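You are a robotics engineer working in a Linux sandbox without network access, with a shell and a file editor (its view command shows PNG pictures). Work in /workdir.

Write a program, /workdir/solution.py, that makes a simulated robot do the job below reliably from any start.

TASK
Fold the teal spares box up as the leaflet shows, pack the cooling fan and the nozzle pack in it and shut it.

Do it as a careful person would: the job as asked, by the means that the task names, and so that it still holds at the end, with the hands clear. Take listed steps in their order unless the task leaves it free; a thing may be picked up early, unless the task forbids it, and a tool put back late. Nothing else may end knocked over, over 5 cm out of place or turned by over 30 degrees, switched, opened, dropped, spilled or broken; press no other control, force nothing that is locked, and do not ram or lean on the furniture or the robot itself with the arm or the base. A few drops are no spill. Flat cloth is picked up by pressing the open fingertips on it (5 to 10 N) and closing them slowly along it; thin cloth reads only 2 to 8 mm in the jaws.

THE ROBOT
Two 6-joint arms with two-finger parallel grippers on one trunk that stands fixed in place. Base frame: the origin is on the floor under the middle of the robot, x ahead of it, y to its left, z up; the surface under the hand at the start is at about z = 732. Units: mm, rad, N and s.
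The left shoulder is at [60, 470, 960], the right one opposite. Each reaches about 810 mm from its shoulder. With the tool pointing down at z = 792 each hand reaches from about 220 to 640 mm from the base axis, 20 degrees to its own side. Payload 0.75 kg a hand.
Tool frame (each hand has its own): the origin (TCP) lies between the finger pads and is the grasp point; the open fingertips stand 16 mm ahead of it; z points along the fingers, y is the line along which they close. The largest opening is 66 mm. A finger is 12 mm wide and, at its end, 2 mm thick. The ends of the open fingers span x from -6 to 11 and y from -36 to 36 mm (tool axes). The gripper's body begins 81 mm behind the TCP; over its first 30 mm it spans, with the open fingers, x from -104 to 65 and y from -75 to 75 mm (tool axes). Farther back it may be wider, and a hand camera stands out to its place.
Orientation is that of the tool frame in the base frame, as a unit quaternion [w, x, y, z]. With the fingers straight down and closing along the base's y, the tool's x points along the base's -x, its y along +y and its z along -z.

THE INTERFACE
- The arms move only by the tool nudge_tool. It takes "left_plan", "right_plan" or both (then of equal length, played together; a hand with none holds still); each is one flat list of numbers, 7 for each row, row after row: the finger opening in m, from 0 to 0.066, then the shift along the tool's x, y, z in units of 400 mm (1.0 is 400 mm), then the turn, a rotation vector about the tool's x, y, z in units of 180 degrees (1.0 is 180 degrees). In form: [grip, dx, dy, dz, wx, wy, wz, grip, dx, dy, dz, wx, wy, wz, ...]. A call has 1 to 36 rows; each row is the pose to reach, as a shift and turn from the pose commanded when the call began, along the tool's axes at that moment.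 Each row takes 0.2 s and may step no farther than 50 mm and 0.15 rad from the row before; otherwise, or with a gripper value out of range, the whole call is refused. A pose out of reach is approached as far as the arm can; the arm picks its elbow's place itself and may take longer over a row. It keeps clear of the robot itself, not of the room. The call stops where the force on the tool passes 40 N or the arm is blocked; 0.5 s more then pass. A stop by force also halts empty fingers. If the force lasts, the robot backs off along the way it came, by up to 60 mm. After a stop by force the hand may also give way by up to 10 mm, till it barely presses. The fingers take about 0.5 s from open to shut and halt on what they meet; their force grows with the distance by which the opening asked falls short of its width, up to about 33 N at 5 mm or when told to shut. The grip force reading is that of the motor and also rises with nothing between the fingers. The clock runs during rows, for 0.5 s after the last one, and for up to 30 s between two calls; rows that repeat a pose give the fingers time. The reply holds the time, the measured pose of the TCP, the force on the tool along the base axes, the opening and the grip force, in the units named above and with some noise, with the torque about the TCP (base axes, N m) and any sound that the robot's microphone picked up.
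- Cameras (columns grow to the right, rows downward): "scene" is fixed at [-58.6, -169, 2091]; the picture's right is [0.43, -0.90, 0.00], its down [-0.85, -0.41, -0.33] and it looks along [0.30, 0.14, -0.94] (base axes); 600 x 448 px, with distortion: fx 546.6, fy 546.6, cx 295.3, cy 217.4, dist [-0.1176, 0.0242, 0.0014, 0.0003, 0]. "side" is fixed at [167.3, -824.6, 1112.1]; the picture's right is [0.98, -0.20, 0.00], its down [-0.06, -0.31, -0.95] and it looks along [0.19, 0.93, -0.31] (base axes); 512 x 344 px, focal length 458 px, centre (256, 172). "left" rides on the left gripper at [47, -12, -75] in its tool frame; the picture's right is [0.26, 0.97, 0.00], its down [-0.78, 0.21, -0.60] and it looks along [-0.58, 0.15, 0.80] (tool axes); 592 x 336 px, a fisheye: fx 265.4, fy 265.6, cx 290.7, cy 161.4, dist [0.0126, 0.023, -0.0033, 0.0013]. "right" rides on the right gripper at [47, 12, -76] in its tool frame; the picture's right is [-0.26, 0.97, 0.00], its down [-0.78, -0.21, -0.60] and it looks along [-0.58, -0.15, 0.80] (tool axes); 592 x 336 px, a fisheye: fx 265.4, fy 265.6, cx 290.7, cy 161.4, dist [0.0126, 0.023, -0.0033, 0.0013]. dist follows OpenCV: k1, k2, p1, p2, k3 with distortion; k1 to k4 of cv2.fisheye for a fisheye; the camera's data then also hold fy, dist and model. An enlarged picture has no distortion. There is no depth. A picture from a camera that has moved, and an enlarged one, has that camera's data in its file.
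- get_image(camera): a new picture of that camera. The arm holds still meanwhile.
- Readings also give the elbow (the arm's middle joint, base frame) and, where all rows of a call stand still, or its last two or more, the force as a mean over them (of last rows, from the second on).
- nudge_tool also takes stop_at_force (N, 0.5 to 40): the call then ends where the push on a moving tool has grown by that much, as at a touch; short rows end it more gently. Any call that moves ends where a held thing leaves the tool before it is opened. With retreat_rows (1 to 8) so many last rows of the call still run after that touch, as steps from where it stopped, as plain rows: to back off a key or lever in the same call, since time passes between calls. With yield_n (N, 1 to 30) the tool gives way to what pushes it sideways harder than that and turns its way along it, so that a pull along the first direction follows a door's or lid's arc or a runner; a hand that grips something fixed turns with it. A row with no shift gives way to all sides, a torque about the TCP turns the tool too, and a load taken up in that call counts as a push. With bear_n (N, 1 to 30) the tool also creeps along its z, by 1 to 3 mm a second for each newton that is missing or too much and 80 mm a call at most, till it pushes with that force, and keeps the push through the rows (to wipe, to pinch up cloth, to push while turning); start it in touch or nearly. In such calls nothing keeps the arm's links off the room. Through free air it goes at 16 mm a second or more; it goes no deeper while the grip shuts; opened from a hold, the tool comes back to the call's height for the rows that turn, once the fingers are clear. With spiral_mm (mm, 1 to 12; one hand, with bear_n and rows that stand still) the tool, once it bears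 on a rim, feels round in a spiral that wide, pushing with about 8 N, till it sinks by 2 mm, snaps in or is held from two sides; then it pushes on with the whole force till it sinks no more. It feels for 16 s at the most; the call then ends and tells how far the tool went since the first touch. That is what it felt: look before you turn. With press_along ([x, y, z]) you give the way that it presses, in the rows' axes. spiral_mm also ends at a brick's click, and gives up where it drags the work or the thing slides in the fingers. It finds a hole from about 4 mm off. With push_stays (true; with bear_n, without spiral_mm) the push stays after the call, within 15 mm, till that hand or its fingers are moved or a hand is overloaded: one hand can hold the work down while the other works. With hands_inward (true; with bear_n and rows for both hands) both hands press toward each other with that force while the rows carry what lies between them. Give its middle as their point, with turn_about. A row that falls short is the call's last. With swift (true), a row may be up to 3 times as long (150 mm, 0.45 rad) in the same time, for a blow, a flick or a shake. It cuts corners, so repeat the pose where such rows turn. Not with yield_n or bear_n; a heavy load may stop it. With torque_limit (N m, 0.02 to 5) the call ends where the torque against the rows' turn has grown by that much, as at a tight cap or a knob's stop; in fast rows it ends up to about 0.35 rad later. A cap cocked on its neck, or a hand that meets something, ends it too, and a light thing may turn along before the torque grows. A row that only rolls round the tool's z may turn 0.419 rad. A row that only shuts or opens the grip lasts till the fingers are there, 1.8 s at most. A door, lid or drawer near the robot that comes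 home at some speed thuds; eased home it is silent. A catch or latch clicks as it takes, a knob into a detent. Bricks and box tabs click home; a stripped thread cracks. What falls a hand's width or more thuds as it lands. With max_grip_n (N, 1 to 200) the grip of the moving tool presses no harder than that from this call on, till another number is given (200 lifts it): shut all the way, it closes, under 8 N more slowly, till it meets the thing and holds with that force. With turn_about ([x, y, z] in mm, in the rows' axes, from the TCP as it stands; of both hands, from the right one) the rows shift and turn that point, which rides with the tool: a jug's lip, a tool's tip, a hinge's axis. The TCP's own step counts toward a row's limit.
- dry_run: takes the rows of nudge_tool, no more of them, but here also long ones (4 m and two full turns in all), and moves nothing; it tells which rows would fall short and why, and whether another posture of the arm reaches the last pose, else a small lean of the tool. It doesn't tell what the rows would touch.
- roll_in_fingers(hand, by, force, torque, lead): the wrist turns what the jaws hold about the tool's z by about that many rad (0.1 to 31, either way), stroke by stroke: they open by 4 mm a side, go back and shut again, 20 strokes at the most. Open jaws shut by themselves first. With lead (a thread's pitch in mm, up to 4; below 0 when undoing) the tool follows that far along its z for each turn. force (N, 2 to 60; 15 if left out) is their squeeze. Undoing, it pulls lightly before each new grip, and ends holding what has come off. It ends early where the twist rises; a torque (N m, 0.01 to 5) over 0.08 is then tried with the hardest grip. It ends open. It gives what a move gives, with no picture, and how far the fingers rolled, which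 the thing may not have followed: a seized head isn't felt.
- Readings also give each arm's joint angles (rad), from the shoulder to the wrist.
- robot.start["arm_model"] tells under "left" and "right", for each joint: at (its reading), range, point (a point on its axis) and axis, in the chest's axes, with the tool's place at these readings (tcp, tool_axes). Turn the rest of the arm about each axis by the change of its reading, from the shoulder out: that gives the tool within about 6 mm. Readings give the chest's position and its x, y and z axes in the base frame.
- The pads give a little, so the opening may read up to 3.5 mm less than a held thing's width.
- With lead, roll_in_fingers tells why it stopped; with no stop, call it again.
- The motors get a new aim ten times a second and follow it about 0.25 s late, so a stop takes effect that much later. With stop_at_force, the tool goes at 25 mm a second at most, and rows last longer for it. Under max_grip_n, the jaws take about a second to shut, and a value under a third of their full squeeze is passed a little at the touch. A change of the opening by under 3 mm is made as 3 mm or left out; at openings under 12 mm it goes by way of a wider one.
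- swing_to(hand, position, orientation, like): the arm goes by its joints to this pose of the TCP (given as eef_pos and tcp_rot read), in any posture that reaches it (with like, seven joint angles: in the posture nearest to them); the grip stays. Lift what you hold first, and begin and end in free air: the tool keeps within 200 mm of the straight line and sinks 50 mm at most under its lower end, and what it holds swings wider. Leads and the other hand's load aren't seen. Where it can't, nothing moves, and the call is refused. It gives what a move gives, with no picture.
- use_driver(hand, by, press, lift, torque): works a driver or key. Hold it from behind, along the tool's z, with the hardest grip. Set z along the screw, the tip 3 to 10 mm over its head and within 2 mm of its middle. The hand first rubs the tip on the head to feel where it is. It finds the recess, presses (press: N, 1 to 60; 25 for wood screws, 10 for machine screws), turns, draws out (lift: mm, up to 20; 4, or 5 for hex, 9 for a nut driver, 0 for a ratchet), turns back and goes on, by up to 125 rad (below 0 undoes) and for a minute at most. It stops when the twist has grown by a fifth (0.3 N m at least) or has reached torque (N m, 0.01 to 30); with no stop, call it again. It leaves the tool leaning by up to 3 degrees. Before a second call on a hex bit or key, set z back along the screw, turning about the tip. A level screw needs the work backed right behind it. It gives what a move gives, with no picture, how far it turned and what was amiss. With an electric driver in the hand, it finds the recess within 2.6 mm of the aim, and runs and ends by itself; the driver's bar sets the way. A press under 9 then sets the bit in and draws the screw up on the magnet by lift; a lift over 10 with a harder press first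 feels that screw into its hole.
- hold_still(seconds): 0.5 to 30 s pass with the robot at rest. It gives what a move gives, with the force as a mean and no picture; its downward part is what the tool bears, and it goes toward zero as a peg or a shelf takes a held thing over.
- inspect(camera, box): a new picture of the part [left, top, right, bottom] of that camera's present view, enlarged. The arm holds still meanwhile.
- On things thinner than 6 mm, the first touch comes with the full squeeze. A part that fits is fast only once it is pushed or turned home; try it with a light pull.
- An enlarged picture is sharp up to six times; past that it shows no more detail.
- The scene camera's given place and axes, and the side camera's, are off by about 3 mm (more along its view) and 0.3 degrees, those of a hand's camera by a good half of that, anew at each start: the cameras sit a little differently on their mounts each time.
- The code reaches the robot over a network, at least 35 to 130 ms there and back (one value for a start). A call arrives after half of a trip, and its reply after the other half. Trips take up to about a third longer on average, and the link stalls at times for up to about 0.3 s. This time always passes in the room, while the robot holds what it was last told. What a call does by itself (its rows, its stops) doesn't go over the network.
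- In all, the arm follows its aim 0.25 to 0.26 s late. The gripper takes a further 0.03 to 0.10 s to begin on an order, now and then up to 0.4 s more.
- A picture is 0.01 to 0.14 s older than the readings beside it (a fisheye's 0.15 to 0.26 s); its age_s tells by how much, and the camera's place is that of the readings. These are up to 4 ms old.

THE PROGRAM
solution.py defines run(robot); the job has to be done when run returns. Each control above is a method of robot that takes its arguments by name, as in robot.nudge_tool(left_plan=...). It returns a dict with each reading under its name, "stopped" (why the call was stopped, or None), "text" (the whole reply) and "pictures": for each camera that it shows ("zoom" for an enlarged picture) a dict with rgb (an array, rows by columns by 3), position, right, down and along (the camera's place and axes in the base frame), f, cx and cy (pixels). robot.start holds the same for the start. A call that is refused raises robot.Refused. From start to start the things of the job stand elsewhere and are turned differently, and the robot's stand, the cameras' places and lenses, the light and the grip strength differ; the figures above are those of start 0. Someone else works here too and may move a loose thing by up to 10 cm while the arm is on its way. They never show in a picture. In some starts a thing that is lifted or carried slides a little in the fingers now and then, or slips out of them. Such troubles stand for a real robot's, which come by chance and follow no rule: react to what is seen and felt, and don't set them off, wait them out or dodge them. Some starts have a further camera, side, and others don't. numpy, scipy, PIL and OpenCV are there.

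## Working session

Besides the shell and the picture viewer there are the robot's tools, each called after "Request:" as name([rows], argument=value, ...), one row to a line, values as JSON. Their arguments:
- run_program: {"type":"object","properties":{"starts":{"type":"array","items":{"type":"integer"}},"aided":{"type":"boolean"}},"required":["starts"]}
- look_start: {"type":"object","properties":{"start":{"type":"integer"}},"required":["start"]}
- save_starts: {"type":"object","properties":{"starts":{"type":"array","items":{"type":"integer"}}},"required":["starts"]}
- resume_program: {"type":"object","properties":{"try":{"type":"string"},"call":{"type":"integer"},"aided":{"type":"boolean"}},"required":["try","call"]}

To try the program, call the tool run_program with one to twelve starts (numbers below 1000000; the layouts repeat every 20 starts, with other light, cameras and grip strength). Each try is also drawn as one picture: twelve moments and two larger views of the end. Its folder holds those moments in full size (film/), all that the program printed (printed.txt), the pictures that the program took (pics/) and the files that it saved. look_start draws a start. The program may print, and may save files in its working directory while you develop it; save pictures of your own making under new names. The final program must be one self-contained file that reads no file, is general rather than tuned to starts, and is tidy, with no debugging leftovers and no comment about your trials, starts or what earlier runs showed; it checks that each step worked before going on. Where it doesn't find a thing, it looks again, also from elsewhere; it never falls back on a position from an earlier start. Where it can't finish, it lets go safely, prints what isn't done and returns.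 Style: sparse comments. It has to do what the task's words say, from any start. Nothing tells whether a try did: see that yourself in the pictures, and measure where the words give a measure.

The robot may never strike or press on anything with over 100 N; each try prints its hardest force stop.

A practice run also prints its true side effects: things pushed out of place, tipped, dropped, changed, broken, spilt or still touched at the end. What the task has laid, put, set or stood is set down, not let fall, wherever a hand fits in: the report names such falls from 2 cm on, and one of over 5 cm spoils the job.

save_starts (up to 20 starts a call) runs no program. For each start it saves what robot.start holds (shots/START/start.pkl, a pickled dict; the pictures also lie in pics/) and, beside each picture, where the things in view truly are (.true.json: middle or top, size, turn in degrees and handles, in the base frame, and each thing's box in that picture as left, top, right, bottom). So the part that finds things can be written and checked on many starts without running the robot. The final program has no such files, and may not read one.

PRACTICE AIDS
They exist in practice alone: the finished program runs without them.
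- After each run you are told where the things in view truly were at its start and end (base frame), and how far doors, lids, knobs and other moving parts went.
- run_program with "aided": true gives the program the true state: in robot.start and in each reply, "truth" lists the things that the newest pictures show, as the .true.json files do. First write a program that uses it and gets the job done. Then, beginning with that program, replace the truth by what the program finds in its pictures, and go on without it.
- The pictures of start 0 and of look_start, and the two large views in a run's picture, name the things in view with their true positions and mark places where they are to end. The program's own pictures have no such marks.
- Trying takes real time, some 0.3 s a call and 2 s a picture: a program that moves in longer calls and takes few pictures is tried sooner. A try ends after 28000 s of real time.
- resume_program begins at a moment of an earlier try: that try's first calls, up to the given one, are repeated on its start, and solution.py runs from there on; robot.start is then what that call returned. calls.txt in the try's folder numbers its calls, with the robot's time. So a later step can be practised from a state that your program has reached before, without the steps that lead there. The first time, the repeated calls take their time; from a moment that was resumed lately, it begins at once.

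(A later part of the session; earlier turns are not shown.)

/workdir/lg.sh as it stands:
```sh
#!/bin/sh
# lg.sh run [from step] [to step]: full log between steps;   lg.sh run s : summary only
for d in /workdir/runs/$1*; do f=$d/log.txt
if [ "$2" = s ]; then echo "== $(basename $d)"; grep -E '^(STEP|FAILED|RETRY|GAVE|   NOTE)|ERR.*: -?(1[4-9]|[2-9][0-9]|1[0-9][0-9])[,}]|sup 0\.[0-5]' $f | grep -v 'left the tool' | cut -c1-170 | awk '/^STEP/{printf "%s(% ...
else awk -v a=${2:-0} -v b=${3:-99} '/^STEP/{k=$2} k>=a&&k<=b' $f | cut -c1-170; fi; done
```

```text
truly, at the start (base frame, mm): teal spares box middle [452.0, 66.0, 733.0], turned -5.0 degrees; cooling fan middle [293.0, 403.0, 742.0], turned -152.0 degrees; teal spares box inside top [452.0, 68.0, 735.0], turned -5.0 degrees; nozzle pack middle [324.0, -278.0, 741.0], turned -180.0 degrees; teal spares box left lid wing middle [368.0, 269.0, 733.0], turned to 0.0 degrees (shut 90.0, open 0.0); teal spares box lid middle [469.0, 257.0, 733.0], turned to 0.0 degrees (shut 90.0, open 0.0); teal spares box left front ear middle [330.0, -21.0, 733.0], turned to -0.0 degrees (shut 90.0, open 0.0); teal spares box inner wall middle [437.0, -91.0, 733.0], turned to -0.0 degrees (shut 90.0, open 0.0); teal spares box left back ear middle [348.0, 174.0, 733.0], turned to 0.0 degrees (shut 90.0, open 0.0); teal spares box wall top middle [440.0, -61.0, 733.0], turned to -0.0 degrees (shut 90.0, open 0.0); teal spares box back wall middle [461.0, 164.0, 733.0], turned to -0.0 degrees (shut 90.0, open 0.0); teal spares box lid flap middle [477.0, 345.0, 733.0], turned to 0.0 degrees (shut 90.0, open 0.0); teal spares box front wall middle [443.0, -32.0, 733.0], turned to -0.0 degrees (shut 90.0, open 0.0); teal spares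 box right lid wing middle [571.0, 251.0, 733.0], turned to 0.0 degrees (shut 90.0, open 0.0); teal spares box left side middle [339.0, 77.0, 733.0], turned to -0.0 degrees (shut 90.0, open 0.0); teal spares box right back ear middle [573.0, 153.0, 733.0], turned to 0.0 degrees (shut 90.0, open 0.0)
truly, at the end (base frame, mm): teal spares box middle [405.0, -13.0, 733.0], turned -2.0 degrees; cooling fan middle [371.0, 3.0, 745.0], turned -2.0 degrees; teal spares box inside top [405.0, -11.0, 735.0], turned -2.0 degrees; nozzle pack middle [428.0, -23.0, 744.0], turned -180.0 degrees; teal spares box left front ear middle [344.0, -79.0, 760.0], turned to 89.6 degrees (shut 90.0, open 0.0); teal spares box left back ear middle [350.0, 57.0, 760.0], turned to 91.0 degrees (shut 90.0, open 0.0); teal spares box left side middle [318.0, -10.0, 760.0], turned to 89.4 degrees (shut 90.0, open 0.0); teal spares box left lid wing middle [324.0, -6.0, 766.0], turned to 94.1 degrees (shut 90.0, open 0.0); teal spares box wall top middle [402.0, -82.0, 787.0], turned to 86.4 degrees (shut 90.0, open 0.0); teal spares box front wall middle [402.0, -85.0, 760.0], turned to 89.5 degrees (shut 90.0, open 0.0); teal spares box inner wall middle [402.0, -78.0, 761.0], turned to 92.8 degrees (shut 90.0, open 0.0); teal spares box lid flap middle [402.0, -73.0, 764.0], turned to 87.2 degrees (shut 90.0, open 0.0); teal spares box back wall middle [408.0, 59.0, 760.0], turned to 87.8 degrees (shut 90.0, open 0.0); teal spares box lid middle [405.0, -6.0, 786.0], turned to 92.6 degrees (shut 90.0, open 0.0); stepper driver middle [390.0, -455.0, 752.0], turned -90.0 degrees
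truly, parts that move: teal spares box left lid wing turns from 90 (shut) to 0 (open) degrees: 0 at the start, 0 to 158.7 on the way, 94.1 at the end; teal spares box lid turns from 90 (shut) to 0 (open) degrees: 0 at the start, -0.8 to 92.6 on the way, 92.6 at the end; teal spares box left front ear turns from 90 (shut) to 0 (open) degrees: -0 at the start, -9.7 to 163.2 on the way, 89.6 at the end; teal spares box inner wall turns from 90 (shut) to 0 (open) degrees: -0 at the start, -0 to 117.1 on the way, 92.8 at the end; teal spares box left back ear turns from 90 (shut) to 0 (open) degrees: 0 at the start, -9.6 to 161.6 on the way, 91 at the end; teal spares box wall top turns from 90 (shut) to 0 (open) degrees: -0 at the start, -0 to 88.9 on the way, 86.4 at the end; teal spares box back wall turns from 90 (shut) to 0 (open) degrees: -0 at the start, -1.2 to 90.6 on the way, 87.8 at the end; teal spares box lid flap turns from 90 (shut) to 0 (open) degrees: 0 at the start, -9.7 to 119.3 on the way, 87.2 at the end
done up to 19 real 1016

start 216: the program ran to its end; ended at 950 s after 485 calls; force stops 1, the hardest at 46 N; side effects: none; picture: runs/072_start216/film.png
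truly, at the start (base frame, mm): teal spares box middle [455.0, 51.0, 733.0], turned -16.0 degrees; cooling fan middle [373.0, 399.0, 742.0], turned 90.0 degrees; teal spares box inside top [455.0, 53.0, 735.0], turned -16.0 degrees; nozzle pack middle [404.0, -306.0, 741.0], turned -56.0 degrees; teal spares box left back ear middle [374.0, 176.0, 733.0], turned to 0.0 degrees (shut 90.0, open 0.0); teal spares box left lid wing middle [411.0, 266.0, 733.0], turned to 0.0 degrees (shut 90.0, open 0.0); teal spares box left side middle [346.0, 83.0, 733.0], turned to -0.0 degrees (shut 90.0, open 0.0); teal spares box back wall middle [482.0, 145.0, 733.0], turned to -0.0 degrees (shut 90.0, open 0.0); teal spares box inner wall middle [410.0, -100.0, 733.0], turned to -0.0 degrees (shut 90.0, open 0.0); teal spares box wall top middle [418.0, -72.0, 733.0], turned to -0.0 degrees (shut 90.0, open 0.0); teal spares box lid middle [508.0, 235.0, 733.0], turned to 0.0 degrees (shut 90.0, open 0.0); teal spares box left front ear middle [319.0, -11.0, 733.0], turned to -0.0 degrees (shut 90.0, open 0.0); teal spares box front wall middle [427.0, -43.0, 733.0], turned to -0.0 degrees (shut 90.0, open 0.0); teal spares box lid flap middle [533.0, 319.0, 733.0], turned to 0.0 degrees (shut 90.0, open 0.0); teal spares box right back ear middle [590.0, 113.0, 733.0], turned to 0.0 degrees (shut 90.0, open 0.0); teal spares box right front ear middle [536.0, -74.0, 733.0], turned to -0.0 degrees (shut 90.0, open 0.0)
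truly, at the end (base frame, mm): teal spares box middle [371.0, 305.0, 733.0], turned -37.0 degrees; cooling fan middle [377.0, 22.0, 742.0], turned 103.0 degrees; teal spares box inside top [372.0, 307.0, 735.0], turned -37.0 degrees; nozzle pack middle [383.0, 285.0, 744.0], turned -33.0 degrees; teal spares box left front ear middle [284.0, 286.0, 760.0], turned to 89.6 degrees (shut 90.0, open 0.0); teal spares box wall top middle [330.0, 251.0, 787.0], turned to 85.1 degrees (shut 90.0, open 0.0); teal spares box front wall middle [328.0, 248.0, 760.0], turned to 89.5 degrees (shut 90.0, open 0.0); teal spares box inner wall middle [332.0, 254.0, 761.0], turned to 94.1 degrees (shut 90.0, open 0.0); teal spares box left side middle [302.0, 358.0, 760.0], turned to 89.3 degrees (shut 90.0, open 0.0); teal spares box right front ear middle [375.0, 217.0, 760.0], turned to 89.7 degrees (shut 90.0, open 0.0); teal spares box left back ear middle [372.0, 407.0, 760.0], turned to 64.2 degrees (shut 90.0, open 0.0); teal spares box right side middle [440.0, 253.0, 760.0], turned to 90.8 degrees (shut 90.0, open 0.0); teal spares box right back ear middle [456.0, 324.0, 760.0], turned to 94.2 degrees (shut 90.0, open 0.0)
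truly, parts that move: teal spares box left back ear turns from 90 (shut) to 0 (open) degrees: 0 at the start, -12.4 to 161.6 on the way, 64.2 at the end; teal spares box left lid wing turns from 90 (shut) to 0 (open) degrees: 0 at the start, -0.5 to 157.9 on the way, 93.5 at the end; teal spares box left side turns from 90 (shut) to 0 (open) degrees: -0 at the start, -0 to 140.6 on the way, 89.3 at the end; teal spares box back wall turns from 90 (shut) to 0 (open) degrees: -0 at the start, -1.2 to 90.6 on the way, 6.4 at the end; teal spares box inner wall turns from 90 (shut) to 0 (open) degrees: -0 at the start, -0 to 117.4 on the way, 94.1 at the end; teal spares box wall top turns from 90 (shut) to 0 (open) degrees: -0 at the start, -0 to 87.3 on the way, 85.1 at the end; teal spares box lid turns from 90 (shut) to 0 (open) degrees: 0 at the start, -2.3 to 12.3 on the way, -1.2 at the end; teal spares box left front ear turns from 90 (shut) to 0 (open) degrees: -0 at the start, -12.4 to 161.1 on the way, 89.6 at the end
Could not check the contents: the cooling fan is not seen in the middle of the box.
Could not check the contents: stopped in row 13 (right hand): the force on the tool passed its limit at 46 N (the readings are from after the stop); the commanded pose is now the measured one.
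GAVE UP at 17 the box cannot be made out

start 217: the program ran to its end; ended at 897 s after 441 calls; force stops 0; side effects: spare fan was dropped, not set down; cooling fan was let fall 15 cm into its place; picture: runs/072_start217/film.png
truly, at the start (base frame, mm): teal spares box middle [466.0, 129.0, 733.0], turned 167.0 degrees; cooling fan middle [653.0, 336.0, 742.0], turned -109.0 degrees; teal spares box inside top [466.0, 127.0, 735.0], turned 167.0 degrees; nozzle pack middle [478.0, -232.0, 741.0], turned -21.0 degrees; teal spares box right lid wing middle [323.0, -38.0, 733.0], turned to 0.0 degrees (shut 90.0, open 0.0); teal spares box lid flap middle [403.0, -144.0, 733.0], turned to 0.0 degrees (shut 90.0, open 0.0); teal spares box lid middle [423.0, -58.0, 733.0], turned to -0.0 degrees (shut 90.0, open 0.0); teal spares box right back ear middle [334.0, 59.0, 733.0], turned to 0.0 degrees (shut 90.0, open 0.0); teal spares box back wall middle [444.0, 33.0, 733.0], turned to -0.0 degrees (shut 90.0, open 0.0); teal spares box right front ear middle [378.0, 249.0, 733.0], turned to -0.0 degrees (shut 90.0, open 0.0); teal spares box left lid wing middle [522.0, -84.0, 733.0], turned to 0.0 degrees (shut 90.0, open 0.0); teal spares box right side middle [356.0, 154.0, 733.0], turned to -0.0 degrees (shut 90.0, open 0.0); teal spares box front wall middle [488.0, 225.0, 733.0], turned to -0.0 degrees (shut 90.0, open 0.0); teal spares box wall top middle [495.0, 254.0, 733.0], turned to -0.0 degrees (shut 90.0, open 0.0); teal spares box inner wall middle [501.0, 282.0, 733.0], turned to -0.0 degrees (shut 90.0, open 0.0); teal spares box left back ear middle [554.0, 8.0, 733.0], turned to 0.0 degrees (shut 90.0, open 0.0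)
truly, at the end (base frame, mm): teal spares box middle [407.0, 19.0, 733.0], turned -178.0 degrees; cooling fan middle [374.0, -23.0, 745.0], turned -75.0 degrees; teal spares box inside top [407.0, 18.0, 735.0], turned -178.0 degrees; nozzle pack middle [607.0, -268.0, 741.0], turned 0.0 degrees; teal spares box right lid wing middle [329.0, -143.0, 821.0], turned to 88.5 degrees (shut 90.0, open 0.0); teal spares box lid flap middle [413.0, -204.0, 863.0], turned to 55.5 degrees (shut 90.0, open 0.0); teal spares box right front ear middle [347.0, 86.0, 761.0], turned to 89.6 degrees (shut 90.0, open 0.0); teal spares box right side middle [320.0, 17.0, 760.0], turned to 89.0 degrees (shut 90.0, open 0.0); teal spares box lid middle [411.0, -150.0, 803.0], turned to -1.2 degrees (shut 90.0, open 0.0); teal spares box right back ear middle [351.0, -50.0, 761.0], turned to 90.6 degrees (shut 90.0, open 0.0); teal spares box wall top middle [405.0, 88.0, 787.0], turned to 86.2 degrees (shut 90.0, open 0.0); teal spares box front wall middle [405.0, 91.0, 760.0], turned to 89.5 degrees (shut 90.0, open 0.0); teal spares box inner wall middle [405.0, 84.0, 761.0], turned to 93.0 degrees (shut 90.0, open 0.0); teal spares box back wall middle [409.0, -74.0, 749.0], turned to 36.1 degrees (shut 90.0, open 0.0); teal spares box left lid wing middle [492.0, -139.0, 821.0], turned to 93.7 degrees (shut 90.0, open 0.0)
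truly, parts that move: teal spares box right lid wing turns from 90 (shut) to 0 (open) degrees: 0 at the start, -0.1 to 154 on the way, 88.5 at the end; teal spares box lid flap turns from 90 (shut) to 0 (open) degrees: 0 at the start, -10.4 to 96.9 on the way, 55.5 at the end; teal spares box lid turns from 90 (shut) to 0 (open) degrees: -0 at the start, -1.9 to 11.6 on the way, -1.2 at the end; teal spares box right back ear turns from 90 (shut) to 0 (open) degrees: 0 at the start, -11.8 to 161.5 on the way, 90.6 at the end; teal spares box back wall turns from 90 (shut) to 0 (open) degrees: -0 at the start, -0.9 to 90.6 on the way, 36.1 at the end; teal spares box right front ear turns from 90 (shut) to 0 (open) degrees: -0 at the start, -11.8 to 162.9 on the way, 89.6 at the end; teal spares box left lid wing turns from 90 (shut) to 0 (open) degrees: 0 at the start, 0 to 158.6 on the way, 93.7 at the end; teal spares box right side turns from 90 (shut) to 0 (open) degrees: -0 at the start, -0 to 140.4 on the way, 89 at the end
Could not pack the cooling fan: the cooling fan is not seen in the middle of the box.
Could not pack the cooling fan: the cooling fan is not in the grip.
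Could not pack the cooling fan: the cooling fan is not seen in the middle of the box.
Could not pack the cooling fan: the cooling fan is not seen in the middle of the box.
Could not pack the cooling fan: the cooling fan is not in the grip.
GAVE UP at 15 could not pack the cooling fan

start 218: the program ran to its end; ended at 845 s after 384 calls; force stops 0; side effects: none; picture: runs/072_start218/film.png
truly, at the start (base frame, mm): teal spares box middle [465.0, -22.0, 733.0], turned 16.0 degrees; cooling fan middle [538.0, 307.0, 742.0], turned 100.0 degrees; teal spares box inside top [465.0, -20.0, 735.0], turned 16.0 degrees; nozzle pack middle [477.0, -308.0, 741.0], turned -29.0 degrees; teal spares box left lid wing middle [314.0, 138.0, 733.0], turned to 0.0 degrees (shut 90.0, open 0.0); teal spares box lid middle [413.0, 162.0, 733.0], turned to 0.0 degrees (shut 90.0, open 0.0); teal spares box left front ear middle [383.0, -146.0, 733.0], turned to -0.0 degrees (shut 90.0, open 0.0); teal spares box lid flap middle [390.0, 247.0, 733.0], turned to 0.0 degrees (shut 90.0, open 0.0); teal spares box left back ear middle [330.0, 41.0, 733.0], turned to 0.0 degrees (shut 90.0, open 0.0); teal spares box back wall middle [439.0, 73.0, 733.0], turned to -0.0 degrees (shut 90.0, open 0.0); teal spares box inner wall middle [508.0, -173.0, 733.0], turned to -0.0 degrees (shut 90.0, open 0.0); teal spares box wall top middle [500.0, -145.0, 733.0], turned to -0.0 degrees (shut 90.0, open 0.0); teal spares box left side middle [356.0, -52.0, 733.0], turned to -0.0 degrees (shut 90.0, open 0.0); teal spares box front wall middle [492.0, -116.0, 733.0], turned to -0.0 degrees (shut 90.0, open 0.0); teal spares box right lid wing middle [511.0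, 193.0, 733.0], turned to 0.0 degrees (shut 90.0, open 0.0); teal spares box right back ear middle [548.0, 103.0, 733.0], turned to 0.0 degrees (shut 90.0, open 0.0)
truly, at the end (base frame, mm): teal spares box middle [401.0, -7.0, 733.0], turned -4.0 degrees; cooling fan middle [367.0, 12.0, 745.0], turned 90.0 degrees; teal spares box inside top [401.0, -5.0, 735.0], turned -4.0 degrees; nozzle pack middle [421.0, -16.0, 744.0], turned -2.0 degrees; teal spares box left front ear middle [339.0, -71.0, 760.0], turned to 89.6 degrees (shut 90.0, open 0.0); teal spares box left back ear middle [348.0, 65.0, 760.0], turned to 90.0 degrees (shut 90.0, open 0.0); teal spares box left side middle [314.0, -1.0, 760.0], turned to 89.4 degrees (shut 90.0, open 0.0); teal spares box left lid wing middle [321.0, 2.0, 766.0], turned to 94.5 degrees (shut 90.0, open 0.0); teal spares box wall top middle [396.0, -75.0, 787.0], turned to 87.9 degrees (shut 90.0, open 0.0); teal spares box front wall middle [396.0, -79.0, 760.0], turned to 89.5 degrees (shut 90.0, open 0.0); teal spares box inner wall middle [397.0, -71.0, 761.0], turned to 91.3 degrees (shut 90.0, open 0.0); teal spares box lid flap middle [397.0, -67.0, 764.0], turned to 87.3 degrees (shut 90.0, open 0.0); teal spares box back wall middle [406.0, 66.0, 760.0], turned to 87.7 degrees (shut 90.0, open 0.0); teal spares box lid middle [401.0, 0.0, 786.0], turned to 92.4 degrees (shut 90.0, open 0.0)
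truly, parts that move: teal spares box left lid wing turns from 90 (shut) to 0 (open) degrees: 0 at the start, 0 to 159.3 on the way, 94.5 at the end; teal spares box lid turns from 90 (shut) to 0 (open) degrees: 0 at the start, -1.3 to 92.4 on the way, 92.4 at the end; teal spares box left front ear turns from 90 (shut) to 0 (open) degrees: -0 at the start, -8.4 to 163.8 on the way, 89.6 at the end; teal spares box lid flap turns from 90 (shut) to 0 (open) degrees: 0 at the start, -11.2 to 125 on the way, 87.3 at the end; teal spares box left back ear turns from 90 (shut) to 0 (open) degrees: 0 at the start, -8.4 to 160.3 on the way, 90 at the end; teal spares box back wall turns from 90 (shut) to 0 (open) degrees: -0 at the start, -1.2 to 90.6 on the way, 87.7 at the end; teal spares box inner wall turns from 90 (shut) to 0 (open) degrees: -0 at the start, -0 to 116.5 on the way, 91.3 at the end; teal spares box wall top turns from 90 (shut) to 0 (open) degrees: -0 at the start, -0 to 90 on the way, 87.9 at the end
Could not make room for the blank beside the cooling fan: the cooling fan is not in the grip.
done up to 19 real 1064

start 219: the program ran to its end; ended at 936 s after 444 calls; force stops 0; side effects: none; picture: runs/072_start219/film.png
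truly, at the start (base frame, mm): teal spares box middle [471.0, 144.0, 733.0], turned 169.0 degrees; cooling fan middle [389.0, 441.0, 742.0], turned 62.0 degrees; teal spares box inside top [471.0, 143.0, 735.0], turned 169.0 degrees; nozzle pack middle [630.0, -159.0, 741.0], turned -145.0 degrees; stepper driver middle [440.0, -515.0, 752.0], turned -90.0 degrees; stepper driver middle [495.0, -515.0, 752.0], turned 0.0 degrees; stepper driver middle [440.0, -460.0, 752.0], turned 0.0 degrees; relay middle [547.0, -490.0, 755.0], turned 0.0 degrees; teal spares box right front ear middle [379.0, 262.0, 733.0], turned to -0.0 degrees (shut 90.0, open 0.0); stepper driver middle [440.0, -405.0, 752.0], turned -90.0 degrees; processor module middle [495.0, -425.0, 750.0], turned -90.0 degrees; teal spares box inner wall middle [502.0, 299.0, 733.0], turned to -0.0 degrees (shut 90.0, open 0.0); teal spares box wall top middle [496.0, 270.0, 733.0], turned to -0.0 degrees (shut 90.0, open 0.0); teal spares box front wall middle [490.0, 241.0, 733.0], turned to -0.0 degrees (shut 90.0, open 0.0); teal spares box right side middle [360.0, 167.0, 733.0], turned to -0.0 degrees (shut 90.0, open 0.0); memory card middle [548.0, -420.0, 750.0], turned -90.0 degrees
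truly, at the end (base frame, mm): teal spares box middle [408.0, 2.0, 733.0], turned -173.0 degrees; cooling fan middle [434.0, 13.0, 745.0], turned 95.0 degrees; teal spares box inside top [408.0, 0.0, 735.0], turned -173.0 degrees; nozzle pack middle [369.0, -17.0, 744.0], turned 83.0 degrees; teal spares box right front ear middle [342.0, 63.0, 760.0], turned to 89.6 degrees (shut 90.0, open 0.0); teal spares box right back ear middle [359.0, -73.0, 760.0], turned to 89.5 degrees (shut 90.0, open 0.0); teal spares box right lid wing middle [326.0, -12.0, 766.0], turned to 89.0 degrees (shut 90.0, open 0.0); teal spares box right side middle [321.0, -9.0, 760.0], turned to 89.4 degrees (shut 90.0, open 0.0); teal spares box wall top middle [399.0, 70.0, 787.0], turned to 87.6 degrees (shut 90.0, open 0.0); teal spares box front wall middle [399.0, 73.0, 760.0], turned to 89.5 degrees (shut 90.0, open 0.0); teal spares box inner wall middle [399.0, 66.0, 761.0], turned to 91.6 degrees (shut 90.0, open 0.0); teal spares box lid flap middle [400.0, 62.0, 763.0], turned to 86.9 degrees (shut 90.0, open 0.0); teal spares box back wall middle [417.0, -70.0, 760.0], turned to 87.6 degrees (shut 90.0, open 0.0); teal spares box lid middle [408.0, -5.0, 786.0], turned to 92.8 degrees (shut 90.0, open 0.0)
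truly, parts that move: teal spares box right front ear turns from 90 (shut) to 0 (open) degrees: -0 at the start, -13.5 to 161.9 on the way, 89.6 at the end; teal spares box inner wall turns from 90 (shut) to 0 (open) degrees: -0 at the start, -0 to 111.8 on the way, 91.6 at the end; teal spares box wall top turns from 90 (shut) to 0 (open) degrees: -0 at the start, -0 to 89.2 on the way, 87.6 at the end; teal spares box front wall turns from 90 (shut) to 0 (open) degrees: -0 at the start, -0.1 to 91.2 on the way, 89.5 at the end; teal spares box right side turns from 90 (shut) to 0 (open) degrees: -0 at the start, -0 to 141.2 on the way, 89.4 at the end; teal spares box right back ear turns from 90 (shut) to 0 (open) degrees: 0 at the start, -13.5 to 161.3 on the way, 89.5 at the end; teal spares box right lid wing turns from 90 (shut) to 0 (open) degrees: 0 at the start, 0 to 151.5 on the way, 89 at the end; teal spares box lid flap turns from 90 (shut) to 0 (open) degrees: 0 at the start, -9.6 to 106.2 on the way, 86.9 at the end
Could not pack the nozzle pack: the nozzle pack was moved.
Could not pack the nozzle pack: the nozzle pack was moved.
done up to 19 real 1173
```

```bash
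cd /workdir; ./lg.sh 072 s; cat fin/live.py
```

```text
== 072_start210
0(36) 1(39) 2(56) 3(99) 4(120) 5(145) 6(160) 7(175) 8(190) 9(212) 
   NOTE 245 lock_front:1183/press_tabs_home:1139 ['heard: click, click']
10(253) 11(270) 12(286) 13(307) 14(328) 15(343) 16(359) 
FAILED the nozzle pack is not in the grip
RETRY 16 1
FAILED the lid hangs over the nozzle pack
RETRY 16 2
FAILED the nozzle pack was moved
RETRY 16 3
FAILED the nozzle pack was moved
RETRY 16 4
FAILED the nozzle pack was moved
GAVE UP could not pack the nozzle pack

== 072_start211
0(36) 1(39) 2(56) 3(99) 4(130) 5(165) 6(180) 7(195) 8(210) 9(232) 
   NOTE 255 lock_front:1183/press_tabs_home:1139 ['heard: click, click']
10(263) 11(280) 12(296) 13(317) 14(338) 15(353) 16(369) 17(385) 18(390) 19(411) 
LOOK 415 press:919/confirm:909 [402.1   6.1 182.2] sup 0.58 moved 7.4 cpu 0.7 {} ERR [ -0.5 -10.9  -1.2] {'wt': 4, 'iw': -3, 'bw': 8, 'lid': -4, 'flap': -4, 'fbe': -7, 'f
LOOK 423 carry_out:1512/take_stock:832 [403.   14.5 182.6] sup 0.50 moved 5.7 cpu 7.7 {'bw': 89, 'lid': 6} ERR [ 1.9 -4.1 -1. ] {'wt': 4, 'iw': -3, 'lid': -89, 'flap': 3,
RETRY 19 1
LOOK 425 press:919/confirm:909 [403.1  14.4 182.6] sup 0.75 moved 0.3 cpu 0.2 {} ERR [ 2.1 -4.3 -1.1] {'wt': 4, 'iw': -3, 'lid': -89, 'flap': 3, 'fbe': -11, 'fw': 3}
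LOOK 427 level_lid:1357/press:921 [403.   15.  182.6] sup 0.75 moved 0.6 cpu 0.3 {} ERR [ 2.1 -4.3 -1.1] {'wt': 4, 'iw': -3, 'lid': -88, 'flap': 3, 'fbe': -10, 'fw': 3}
LOOK 431 carry_out:1512/take_stock:832 [402.8  15.1 182.6] sup 0.77 moved 0.3 cpu 3.7 {'bw': 89, 'lid': 7} ERR [ 2.2 -4.  -1. ] {'wt': 4, 'iw': -3, 'lid': -88, 'flap': 3,
RETRY 19 2
LOOK 433 press:919/confirm:909 [402.8  15.1 182.6] sup 0.75 moved 0.1 cpu 0.2 {} ERR [ 2.1 -4.1 -1. ] {'wt': 4, 'iw': -3, 'lid': -88, 'flap': 3, 'fbe': -11, 'fw': 3}
LOOK 435 level_lid:1357/press:921 [402.5  16.1 182.6] sup 0.75 moved 1.0 cpu 0.3 {} ERR [ 2.  -3.7 -1.1] {'wt': 4, 'iw': -3, 'lid': -88, 'flap': 4, 'fbe': -11, 'fw': 3}
LOOK 439 carry_out:1512/take_stock:832 [402.6  16.2 182.9] sup 0.74 moved 0.8 cpu 3.6 {'bw': 89, 'lid': 7} ERR [ 2.4 -4.1 -1. ] {'wt': 4, 'iw': -3, 'lid': -87, 'flap': 4,
RETRY 19 3
FAILED the box cannot be made out
LOOK 446 carry_out:1512/take_stock:832 [402.4  16.3 182.9] sup 0.75 moved 0.2 cpu 3.4 {'bw': 89, 'lid': 13} ERR [ 2.2 -3.9 -1. ] {'wt': 4, 'iw': -3, 'lid': -81, 'flap': 4
RETRY 19 4
FAILED the box cannot be made out
LOOK 453 carry_out:1512/take_stock:832 [402.5  16.3 182.9] sup 0.65 moved 0.1 cpu 3.8 {'bw': 91, 'lid': 4} ERR [ 2.3 -3.9 -1. ] {'wt': 4, 'iw': -3, 'bw': 3, 'lid': -91, '
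GAVE UP could not press the lid level

== 072_start212
0(36) 1(39) 2(56) 3(87) 4(118) 5(143) 6(158) 7(173) 8(188) 9(210) 
   NOTE 232 lock_front:1183/press_tabs_home:1139 ['heard: click, click']
10(240) 11(257) 12(273) 13(294) 14(315) 15(330) 16(346) 17(362) 18(367) 19(388) 20(end) 
== 072_start213
0(36) 1(39) 2(56) 3(89) 4(110) 5(135) 6(150) 7(165) 8(180) 9(202) 
   NOTE 224 lock_front:1183/press_tabs_home:1139 ['heard: click, click']
10(232) 11(249) 12(265) 13(287) 14(308) 15(323) 16(339) 17(355) 18(360) 19(382) 20(end) 
== 072_start214
0(36) 1(39) 2(42) 3(95) 4(116) 5(141) 6(156) 7(171) 8(186) 9(208) 
   NOTE 232 lock_front:1183/press_tabs_home:1139 ['heard: click, click']
10(240) 11(257) 12(273) 13(294) 14(315) 15(330) 
FAILED the cooling fan is not in the grip
RETRY 15 1
FAILED the left hand cannot reach [729. 366. 764.]
RETRY 15 2
16(376) 17(392) 18(397) 19(418) 20(end) 
== 072_start215
0(36) 1(39) 2(42) 3(85) 4(106) 5(131) 6(146) 7(161) 8(176) 9(198) 
   NOTE 221 lock_front:1183/press_tabs_home:1139 ['heard: click, click']
10(229) 11(246) 12(262) 13(283) 14(304) 15(319) 16(336) 17(352) 18(357) 19(378) 20(end) 
== 072_start216
0(36) 1(39) 2(42) 3(95) 4(126) 5(151) 6(166) 7(181) 8(196) 9(218) 
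   NOTE 247 lock_front:1183/press_tabs_home:1139 ['heard: click, click']
10(255) 11(272) 12(288) 13(309) 14(330) 15(345) 16(361) 17(378) 
FAILED the cooling fan is not seen in the middle of the box
RETRY 17 1
   NOTE 403 pack:1470/carry:1410 ['stopped in row 13 (right hand): the force on the tool passed its limit at 46 N (the readings are from after the stop); the commanded po
FAILED stopped in row 13 (right hand): the force on the tool passed its limit at 46 N (the readings are from after the stop); the commanded pose is now the measured one
RETRY 17 2
GAVE UP the box cannot be made out

== 072_start217
0(36) 1(39) 2(56) 3(99) 4(130) 5(155) 6(170) 7(185) 8(200) 9(222) 
   NOTE 245 lock_front:1183/press_tabs_home:1139 ['heard: click, click']
10(253) 11(270) 12(286) 13(307) 14(328) 15(343) 
FAILED the cooling fan is not seen in the middle of the box
RETRY 15 1
FAILED the cooling fan is not in the grip
RETRY 15 2
LOOK 398 is_packed:1475/take_stock:832 [420.3 144.  197.3] sup 0.32 moved 171.2 cpu 0.5 {} ERR [ 3.  22.4 -0.3] {'wt': 3, 'iw': -3, 'bw': -5, 'lid': 12, 'flap': -5, 'fbe'
FAILED the cooling fan is not seen in the middle of the box
LOOK 402 carry_out:1512/take_stock:832 [420.7 143.  197.4] sup 0.30 moved 1.2 cpu 0.7 {} ERR [ 3.4 21.3 -0.2] {'wt': 3, 'iw': -3, 'bw': -12, 'lid': 22, 'flap': -5, 'nbe':
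RETRY 15 3
LOOK 406 bring:978/haul:962 [420.9 139.1 198.4] sup 0.41 moved 6.3 cpu 0.6 {} ERR [ 4.   6.3 -5.5] {'wt': 3, 'iw': -3, 'bw': -13, 'lid': 6, 'nbe': -14, 'fw': 11}
LOOK 415 pack:1464/bring:980 [417.   -6.6 180. ] sup 0.52 moved 198.9 cpu 0.7 {} ERR [ 2.5  5.8 -3.3] {'wt': 4, 'iw': -3, 'bw': -6, 'flap': 3, 'nbe': -15, 'fbe': -4, 'fw'
FAILED the cooling fan is not seen in the middle of the box
RETRY 15 4
FAILED the cooling fan is not in the grip
   NOTE 439 take_stock:831/clear:769 ['heard: thud']
GAVE UP could not pack the cooling fan

== 072_start218
0(36) 
FAILED the cooling fan is not in the grip
RETRY 0 1
1(49) 2(52) 3(85) 4(106) 5(131) 6(146) 7(161) 8(176) 9(198) 
   NOTE 220 lock_front:1183/press_tabs_home:1139 ['heard: click, click']
10(228) 11(245) 12(261) 13(282) 14(303) 15(318) 16(334) 17(350) 18(355) 19(376) 20(end) 
== 072_start219
0(36) 1(39) 2(42) 3(85) 4(106) 5(141) 6(156) 7(171) 8(186) 9(208) 
   NOTE 229 lock_front:1183/press_tabs_home:1139 ['heard: click, click']
10(237) 11(254) 12(270) 13(291) 14(313) 15(328) 16(344) 
FAILED the nozzle pack was moved
RETRY 16 1
FAILED the nozzle pack was moved
RETRY 16 2
17(410) 18(415) 19(436) 20(end) 
import sys,pickle,time,os; sys.path[:0]=['/workdir/fin','/workdir/src']
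import numpy as np, prog as P
from prog import Z,TABLE,norm
from boxm import truth_state
from chk import where
from PIL import Image
LOG=open('log.txt','w')
def log(*a): print(*a,file=LOG,flush=True)
def true_box(truth,mirror,last):
    pose,ang=truth_state(truth)
    sw={'r':'near','l':'far'} if mirror>0 else {'l':'near','r':'far'}
    N={'front':'front wall','top':'wall top','inner':'inner wall','back':'back wall','lid':'lid','flap':'flap'}; S={'side':'side','bear':'back ear','fear':'front ear','wing':'wing'}
    A={N.get(k) or f'{sw[k[0]]} {S[k[1:]]}':v for k,v in ang.items()}
    b=(last if last is not None else P.Box(np.zeros(17),mirror)).bent(A)
    if pose is not None: b=b.moved([pose[0],mirror*pose[1],pose[2]%360 if mirror>0 else P.wrap(-pose[2])+180])
    return b
SH={n:''.join(w[0] for w in n.split()) if ' ' in n else n for n in P.NAMES}
class LiveRig(P.Rig):
    n=0; truth=None; job=None; told=None; tb=None
    def call(s,control,**kw):
        rep=super().call(control,**kw); s.n+=1; s.rep=rep; s.truth=rep.get('truth',s.truth)
        note=[l for l in rep['text'].split('\n') if l.startswith(('stopped','heard')) or 'out of reach' in l]
        if note: log('   NOTE',s.n,where(),note)
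        j=s.job
        if s.truth and j.box is not None: s.tb=true_box(s.truth,j.box.mirror,s.tb)
        if control=='nudge_tool': s.force={a:np.array(rep[a.name+'_force']) for a in s.arms}
        return rep
    def move(s,paths,**kw):
        try: super().move(paths,**kw)
        finally:
            j=s.job
            if j.box is not None and hasattr(s,'force'):
                L=j.box.frame.axes.T; i=lambda v:str(np.round(v).astype(int).tolist()).replace(' ',''); o=''
                if s.tb is not None:
                    old=s.told if s.told is not None else s.tb; ch={SH[n]:round(s.tb[n]) for n in P.NAMES[1:] if abs(s.tb[n]-old[n])>1.5}
                    tilt={t['name']:t for t in s.truth}.get('teal spares box',{}).get('tilt')
                    s.told=old.bent({n:s.tb[n] for n in P.NAMES[1:] if SH[n] in ch}); o=f'{s.tb.place} {tilt or ""} '+' '.join(f'{k}={v}' for k,v in ch.items())
                e=lambda a:P.Frame(*a.tool(a.q)).at(a.goal.point)-a.goal.p
                log('  ',s.n,where().split('/')[-1],o,*[f"{'F' if a is j.front_arm else 'B'}{'*' if a in paths else ''} e{i(L@e(a))} f{i(L@s.force[a])} w{a.width:.0f}" for a in (j.front_arm,j.lid_arm) if j.parked.get(a) is not a.order])
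class LiveJob(P.Job):
    keep=True
    def __init__(s,robot):
        robot.start.setdefault('pictures',{}).setdefault('scene',None)
        P.Rig,old=LiveRig,P.Rig; super().__init__(robot); P.Rig=old; s.rig.job=s; s.rig.truth=robot.start.get('truth'); s.t0=time.time()
        shot=P.Shot; job=s
        class Shot(shot):
            def __init__(x,rig,arm):
                super().__init__(rig,arm); job.dump('h',dict(picture=x.picture,arm=arm.name,reading=x.reading,width=x.width,offsets=arm.offsets,mount=arm.mount))
        P.Shot=Shot
    def dump(s,kind,d):
        if s.keep: pickle.dump(dict(d,truth=s.rig.truth,tb=s.rig.tb,box=s.box,where=where(),loose=set(s.loose),unknown=getattr(s,'unknown',())),open(f'{kind}{s.rig.n:03d}.pkl','wb'))
    def overview(s,*a):
        v=super().overview(*a); s.dump('s',dict(picture=v.picture,correction=s.correction,solids=[x for a in s.rig.arms for x in a.solids()])); return v
    def refine(s,*a):
        r=super().refine(*a); s.support=r[0]; return r
    def look(s,*unknown,**kw):
        s.unknown=unknown; t=time.process_time(); r=super().look(*unknown,**kw); tb=s.rig.tb; s.unknown=()
        log('LOOK',s.rig.n,where(),s.box.place,f'sup {s.support:.2f} moved {r:.1f} cpu {time.process_time()-t:.1f}',{SH[n]:round(s.box[n]) for n in unknown},
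            *(('ERR',s.box.place-tb.place,{SH[n]:round(s.box[n]-tb[n]) for n in P.NAMES[1:] if abs(s.box[n]-tb[n])>2.5}) if tb is not None else ()))
        return r
    def calibrate(s):
        super().calibrate()
        for a in s.rig.arms: log('CAL',a.name,a.offsets,a.mount)
    def carry(s,thing,*a):
        T={t['name']:t for t in s.rig.truth or []}.get(thing.name); log('CARRY',thing.name,thing.place,thing.heading,T and (T['centre'],T['yaw']),'to',a[0]); super().carry(thing,*a)
    def state(s):
        return dict(n=s.rig.n,arms=[a.__dict__ for a in s.rig.arms],clicks=s.rig.clicks,tb=s.rig.tb,things=[(t.place,t.heading) for t in s.things],ground=s.things[0].ground,
                    job={k:getattr(s,k) for k in ('scene','correction','box','loose')},parked=[s.parked.get(a) is a.order for a in s.rig.arms])
    def load(s,path):
        d=pickle.load(open('/workdir/runs/'+path+'.st','rb')); s.rig.n=d['n']; s.rig.clicks=d['clicks']; s.rig.tb=d['tb']; s.__dict__.update(d['job'])
        for a,x,p in zip(s.rig.arms,d['arms'],d['parked']):
            a.__dict__.update(x)
            if p: s.parked[a]=a.order
        for t,(p,h) in zip(s.things,d['things']): t.place,t.heading=p,h; t.ground=d.get('ground') or s.old_ground(path)
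        s.front_arm,s.lid_arm=s.rig.arms[::s.box.mirror]
    def old_ground(s,path):
        import glob
        d=[d for d in (pickle.load(open(f,'rb')) for f in sorted(glob.glob('/workdir/runs/'+path.split('/')[0]+'/s0[34]*.pkl'))) if 'prepare' in d['where'].split('/')[-1]][-1]
        j=P.Job.__new__(P.Job); j.rig=s.rig; j.box=d['box']; j.things=s.things; j.find_blank=j.calibrate=lambda:0; j.overview=lambda:P.View(d['picture'],d['correction'],d['solids']); j.prepare(); return s.things[0].ground
    def play(s,first=0,last=99,resume=None,strict=False):
        steps=s.steps(); k=first
        try:
            if resume: s.load(resume.replace(':','/st') if ':' in resume else f'{resume}/st{first}')
            else: s.prepare()
            for k in range(first,min(last+1,len(steps))):
                pickle.dump(s.state(),open(f'st{k}.st','wb')); log('STEP',k,steps[k][0],'call',s.rig.n,'real',round(time.time()-s.t0))
                name,action,ranges=steps[k]
                def act(attempt):
                    if attempt: log('RETRY',k,attempt)
                    if attempt>=(strict or 9): raise P.GaveUp('strict')
                    try: action(attempt)
                    except P.Failed as f: log('FAILED',f); raise
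                s.carry_out(name,act,ranges)
            pickle.dump(s.state(),open(f'st{k+1}.st','wb')); log('STEP',k+1,'end call',s.rig.n); print('done up to',k,'real',round(time.time()-s.t0))
        except (P.Failed,P.GaveUp) as e: print('GAVE UP at',k,e); log('GAVE UP',e)
```

```bash
cd /workdir; ./lg.sh 072_start210 15 19; ls runs/072_start210 runs/072_start210/pics | head -50
```

```text
STEP 15 pack the cooling fan call 343 real 884
CARRY cooling fan [368. 373. 732.] 18.0 ([367.0, 375.0, 742.0], -71.0) to [425.1   9.3 735. ]
   346 approach:776 [403.1   2.1 182.8]   F* e[2,-1,-2] f[0,-1,2] w66
   348 carry:1410 [403.1   2.1 182.8]   F* e[1,0,-1] f[2,-1,2] w66
   349 carry:1411 [403.1   2.1 182.8]   F* e[-2,-1,2] f[0,-1,-2] w39
   350 carry:1415 [403.1   2.1 182.8]   F* e[0,-1,0] f[0,1,-4] w39
   351 carry:1417 [403.    2.1 182.8]   F* e[0,0,1] f[-1,2,1] w39
   352 carry:1419 [403.    2.1 182.8]   F* e[2,-1,-2] f[1,-1,5] w39
   353 carry:1425 [403.    2.1 182.8]   F* e[1,1,0] f[1,-1,-2] w49
   354 carry:1426 [403.    2.1 182.8]   F* e[0,-1,-3] f[0,2,-2] w49
   355 clear:769 [403.    2.1 182.8]   F* e[0,0,-2] f[-1,1,-2] w49
LOOK 357 is_packed:1475/take_stock:832 [403.5   0.2 182.8] sup 0.88 moved 0.1 cpu 0.3 {} ERR [ 0.4 -2.   0. ] {}
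LOOK 359 carry_out:1512/take_stock:832 [403.5   0.2 182.8] sup 0.88 moved 0.0 cpu 0.3 {} ERR [ 0.4 -2.   0. ] {}
STEP 16 pack the nozzle pack call 359 real 914
CARRY nozzle pack [ 605. -266.  732.] 177.0 ([605.0, -264.0, 741.0], -180.0) to [366.3 -16.6 735. ]
   362 approach:776 [403.3   2.1 182.8]   B* e[2,1,-1] f[-1,0,1] w66
   364 carry:1410 [403.1   2.1 182.8]   B* e[-3,2,2] f[3,2,1] w66
   365 carry:1411 [403.1   2.1 182.8]   B* e[1,0,-2] f[1,-1,0] w0
FAILED the nozzle pack is not in the grip
   366 clear:769 [403.3   2.1 182.8]   B* e[0,0,0] f[1,0,-3] w0
LOOK 368 carry_out:1512/take_stock:832 [403.5   0.2 182.8] sup 0.88 moved 0.0 cpu 0.1 {} ERR [ 0.4 -2.   0. ] {}
RETRY 16 1
CARRY nozzle pack [ 548. -155.  732.] 150.0 ([548.0, -152.0, 741.0], 149.0) to [366.3 -16.6 735. ]
FAILED the lid hangs over the nozzle pack
LOOK 371 carry_out:1512/take_stock:832 [403.5   0.2 182.8] sup 0.88 moved 0.0 cpu 0.1 {} ERR [ 0.4 -2.   0. ] {}
RETRY 16 2
   372 approach:776 [403.1   2.1 182.8]   F* e[-1,-1,0] f[0,1,1] w40
LOOK 373 bring:978/haul:962 [402.6  -0.  183. ] sup 0.89 moved 1.3 cpu 0.1 {} ERR [-0.5 -2.2  0.2] {'bw': 3, 'lid': -3}
   374 haul:964 [403.1   2.1 182.8]   F* e[-2,-1,1] f[-1,1,1] w40
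   375 take_card:924 [403.8   1.9 182.7]   F* e[-1,-1,0] f[-1,-3,6] w2
   376 haul:966 [408.4 124.8 182.8]   F* e[1,-1,0] f[-3,4,-1] w2
   377 haul:967 [408.4 124.8 182.8]   F* e[1,-1,0] f[1,0,-3] w30
   378 clear:769 [408.4 124.8 182.8]   F* e[0,-1,0] f[0,1,-2] w30
LOOK 382 pack:1461/bring:980 [409.  122.8 182.8] sup 0.88 moved 123.4 cpu 0.8 {} ERR [ 0.6 -1.9  0. ] {}
CARRY nozzle pack [ 548. -155.  732.] 150.0 ([548.0, -152.0, 741.0], 149.0) to [ 577.5 -242.5  732. ]
   386 approach:776 [408.4 124.8 182.8]   B* e[0,1,-1] f[-2,0,2] w64
   388 carry:1410 [408.3 124.8 182.8]   B* e[1,0,0] f[3,1,2] w64
   389 carry:1411 [408.3 124.8 182.8]   B* e[0,-1,0] f[2,0,0] w55
   390 carry:1415 [408.3 124.8 182.8]   B* e[0,0,0] f[-6,-3,-3] w55
   391 carry:1417 [408.3 124.8 182.8]   B* e[1,1,-2] f[5,3,1] w55
   392 carry:1419 [408.3 124.8 182.8]   B* e[1,1,-1] f[0,-1,8] w55
   393 carry:1425 [408.3 124.8 182.8]   B* e[0,1,0] f[0,0,-3] w65
   394 carry:1426 [408.3 124.8 182.8]   B* e[2,1,-1] f[2,1,-3] w65
   395 approach:776 [408.4 124.8 182.8]   F* e[0,0,-1] f[-1,1,2] w39 B e[0,0,2] f[-2,0,-2] w65
LOOK 396 bring:978/haul:962 [408.2 122.5 183. ] sup 0.89 moved 1.3 cpu 0.2 {} ERR [-0.2 -2.3  0.2] {'bw': 3, 'lid': -4}
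   397 haul:964 [408.4 124.8 182.8]   F* e[0,-2,-1] f[0,1,2] w39 B e[0,0,2] f[0,-1,-3] w65
   398 take_card:924 [407.8 124.5 183. ]   F* e[0,-1,0] f[-2,1,0] w2 B e[-1,-1,4] f[-1,0,-2] w65
   399 haul:966 [409.4  -2.6 184.2]   F* e[0,-2,-2] f[3,-6,2] w2 B e[-1,-1,5] f[-1,0,-1] w65
   400 haul:967 [409.5  -2.4 184.2]  lid=0 F* e[1,0,-1] f[1,0,-3] w30 B e[-1,-1,5] f[-1,0,-1] w65
   401 clear:769 [409.5  -2.4 184.2]   F* e[-1,0,-1] f[1,0,-2] w30 B e[-1,-1,5] f[-1,0,-2] w65
   403 clear:769 [409.5  -2.4 184.2]   B* e[1,-1,0] f[1,1,-2] w65
LOOK 407 pack:1464/bring:980 [410.3  -4.5 184.1] sup 0.87 moved 128.8 cpu 1.1 {} ERR [ 0.8 -2.  -0.1] {}
CARRY nozzle pack [ 576.5 -242.   732. ] 90.0 ([576.0, -240.0, 741.0], 89.0) to [373.4 -22.1 735. ]
   410 approach:776 [409.7  -2.4 184.1]   B* e[4,1,-4] f[5,0,1] w65
FAILED the nozzle pack was moved
   412 clear:769 [409.7  -2.4 184.1]   B* e[0,2,0] f[0,0,-2] w65
LOOK 414 carry_out:1512/take_stock:832 [410.3  -4.4 184.1] sup 0.87 moved 0.0 cpu 0.1 {} ERR [ 0.8 -2.  -0.1] {}
RETRY 16 3
CARRY nozzle pack [ 576.5 -242.   732. ] 90.0 ([576.0, -240.0, 741.0], 89.0) to [373.5 -22.1 735. ]
   417 approach:776 [409.7  -2.4 184.1]   B* e[4,0,-6] f[7,1,0] w65
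FAILED the nozzle pack was moved
   419 clear:769 [409.7  -2.4 184.1]   B* e[1,-1,-1] f[1,0,-2] w65
LOOK 421 carry_out:1512/take_stock:832 [410.3  -4.4 184.1] sup 0.87 moved 0.0 cpu 0.2 {} ERR [ 0.8 -2.  -0.1] {}
RETRY 16 4
CARRY nozzle pack [ 576.5 -242.   732. ] 90.0 ([576.0, -240.0, 741.0], 89.0) to [373.5 -22.1 735. ]
   424 approach:776 [409.7  -2.4 184.1]   B* e[3,2,-4] f[5,1,1] w65
FAILED the nozzle pack was moved
   426 clear:769 [409.7  -2.4 184.1]   B* e[0,2,-1] f[2,-1,-2] w65
LOOK 428 carry_out:1512/take_stock:832 [410.3  -4.4 184.1] sup 0.87 moved 0.0 cpu 0.2 {} ERR [ 0.8 -2.  -0.1] {}
GAVE UP could not pack the nozzle pack
runs/072_start210:
calls.txt
film
film.png
h006.pkl
h008.pkl
h010.pkl
h012.pkl
h014.pkl
h016.pkl
h021.pkl
h023.pkl
h025.pkl
h027.pkl
h029.pkl
h031.pkl
h044.pkl
h347.pkl
h363.pkl
h387.pkl
h411.pkl
h418.pkl
h425.pkl
log.txt
pics
printed.txt
s003.pkl
s004.pkl
s019.pkl
s034.pkl
s035.pkl
s036.pkl
s037.pkl
s038.pkl
s039.pkl
s040.pkl
s041.pkl
s042.pkl
s054.pkl
s055.pkl
s056.pkl
s058.pkl
s066.pkl
s067.pkl
s068.pkl
s070.pkl
s078.pkl
s080.pkl
s082.pkl
s089.pkl
```

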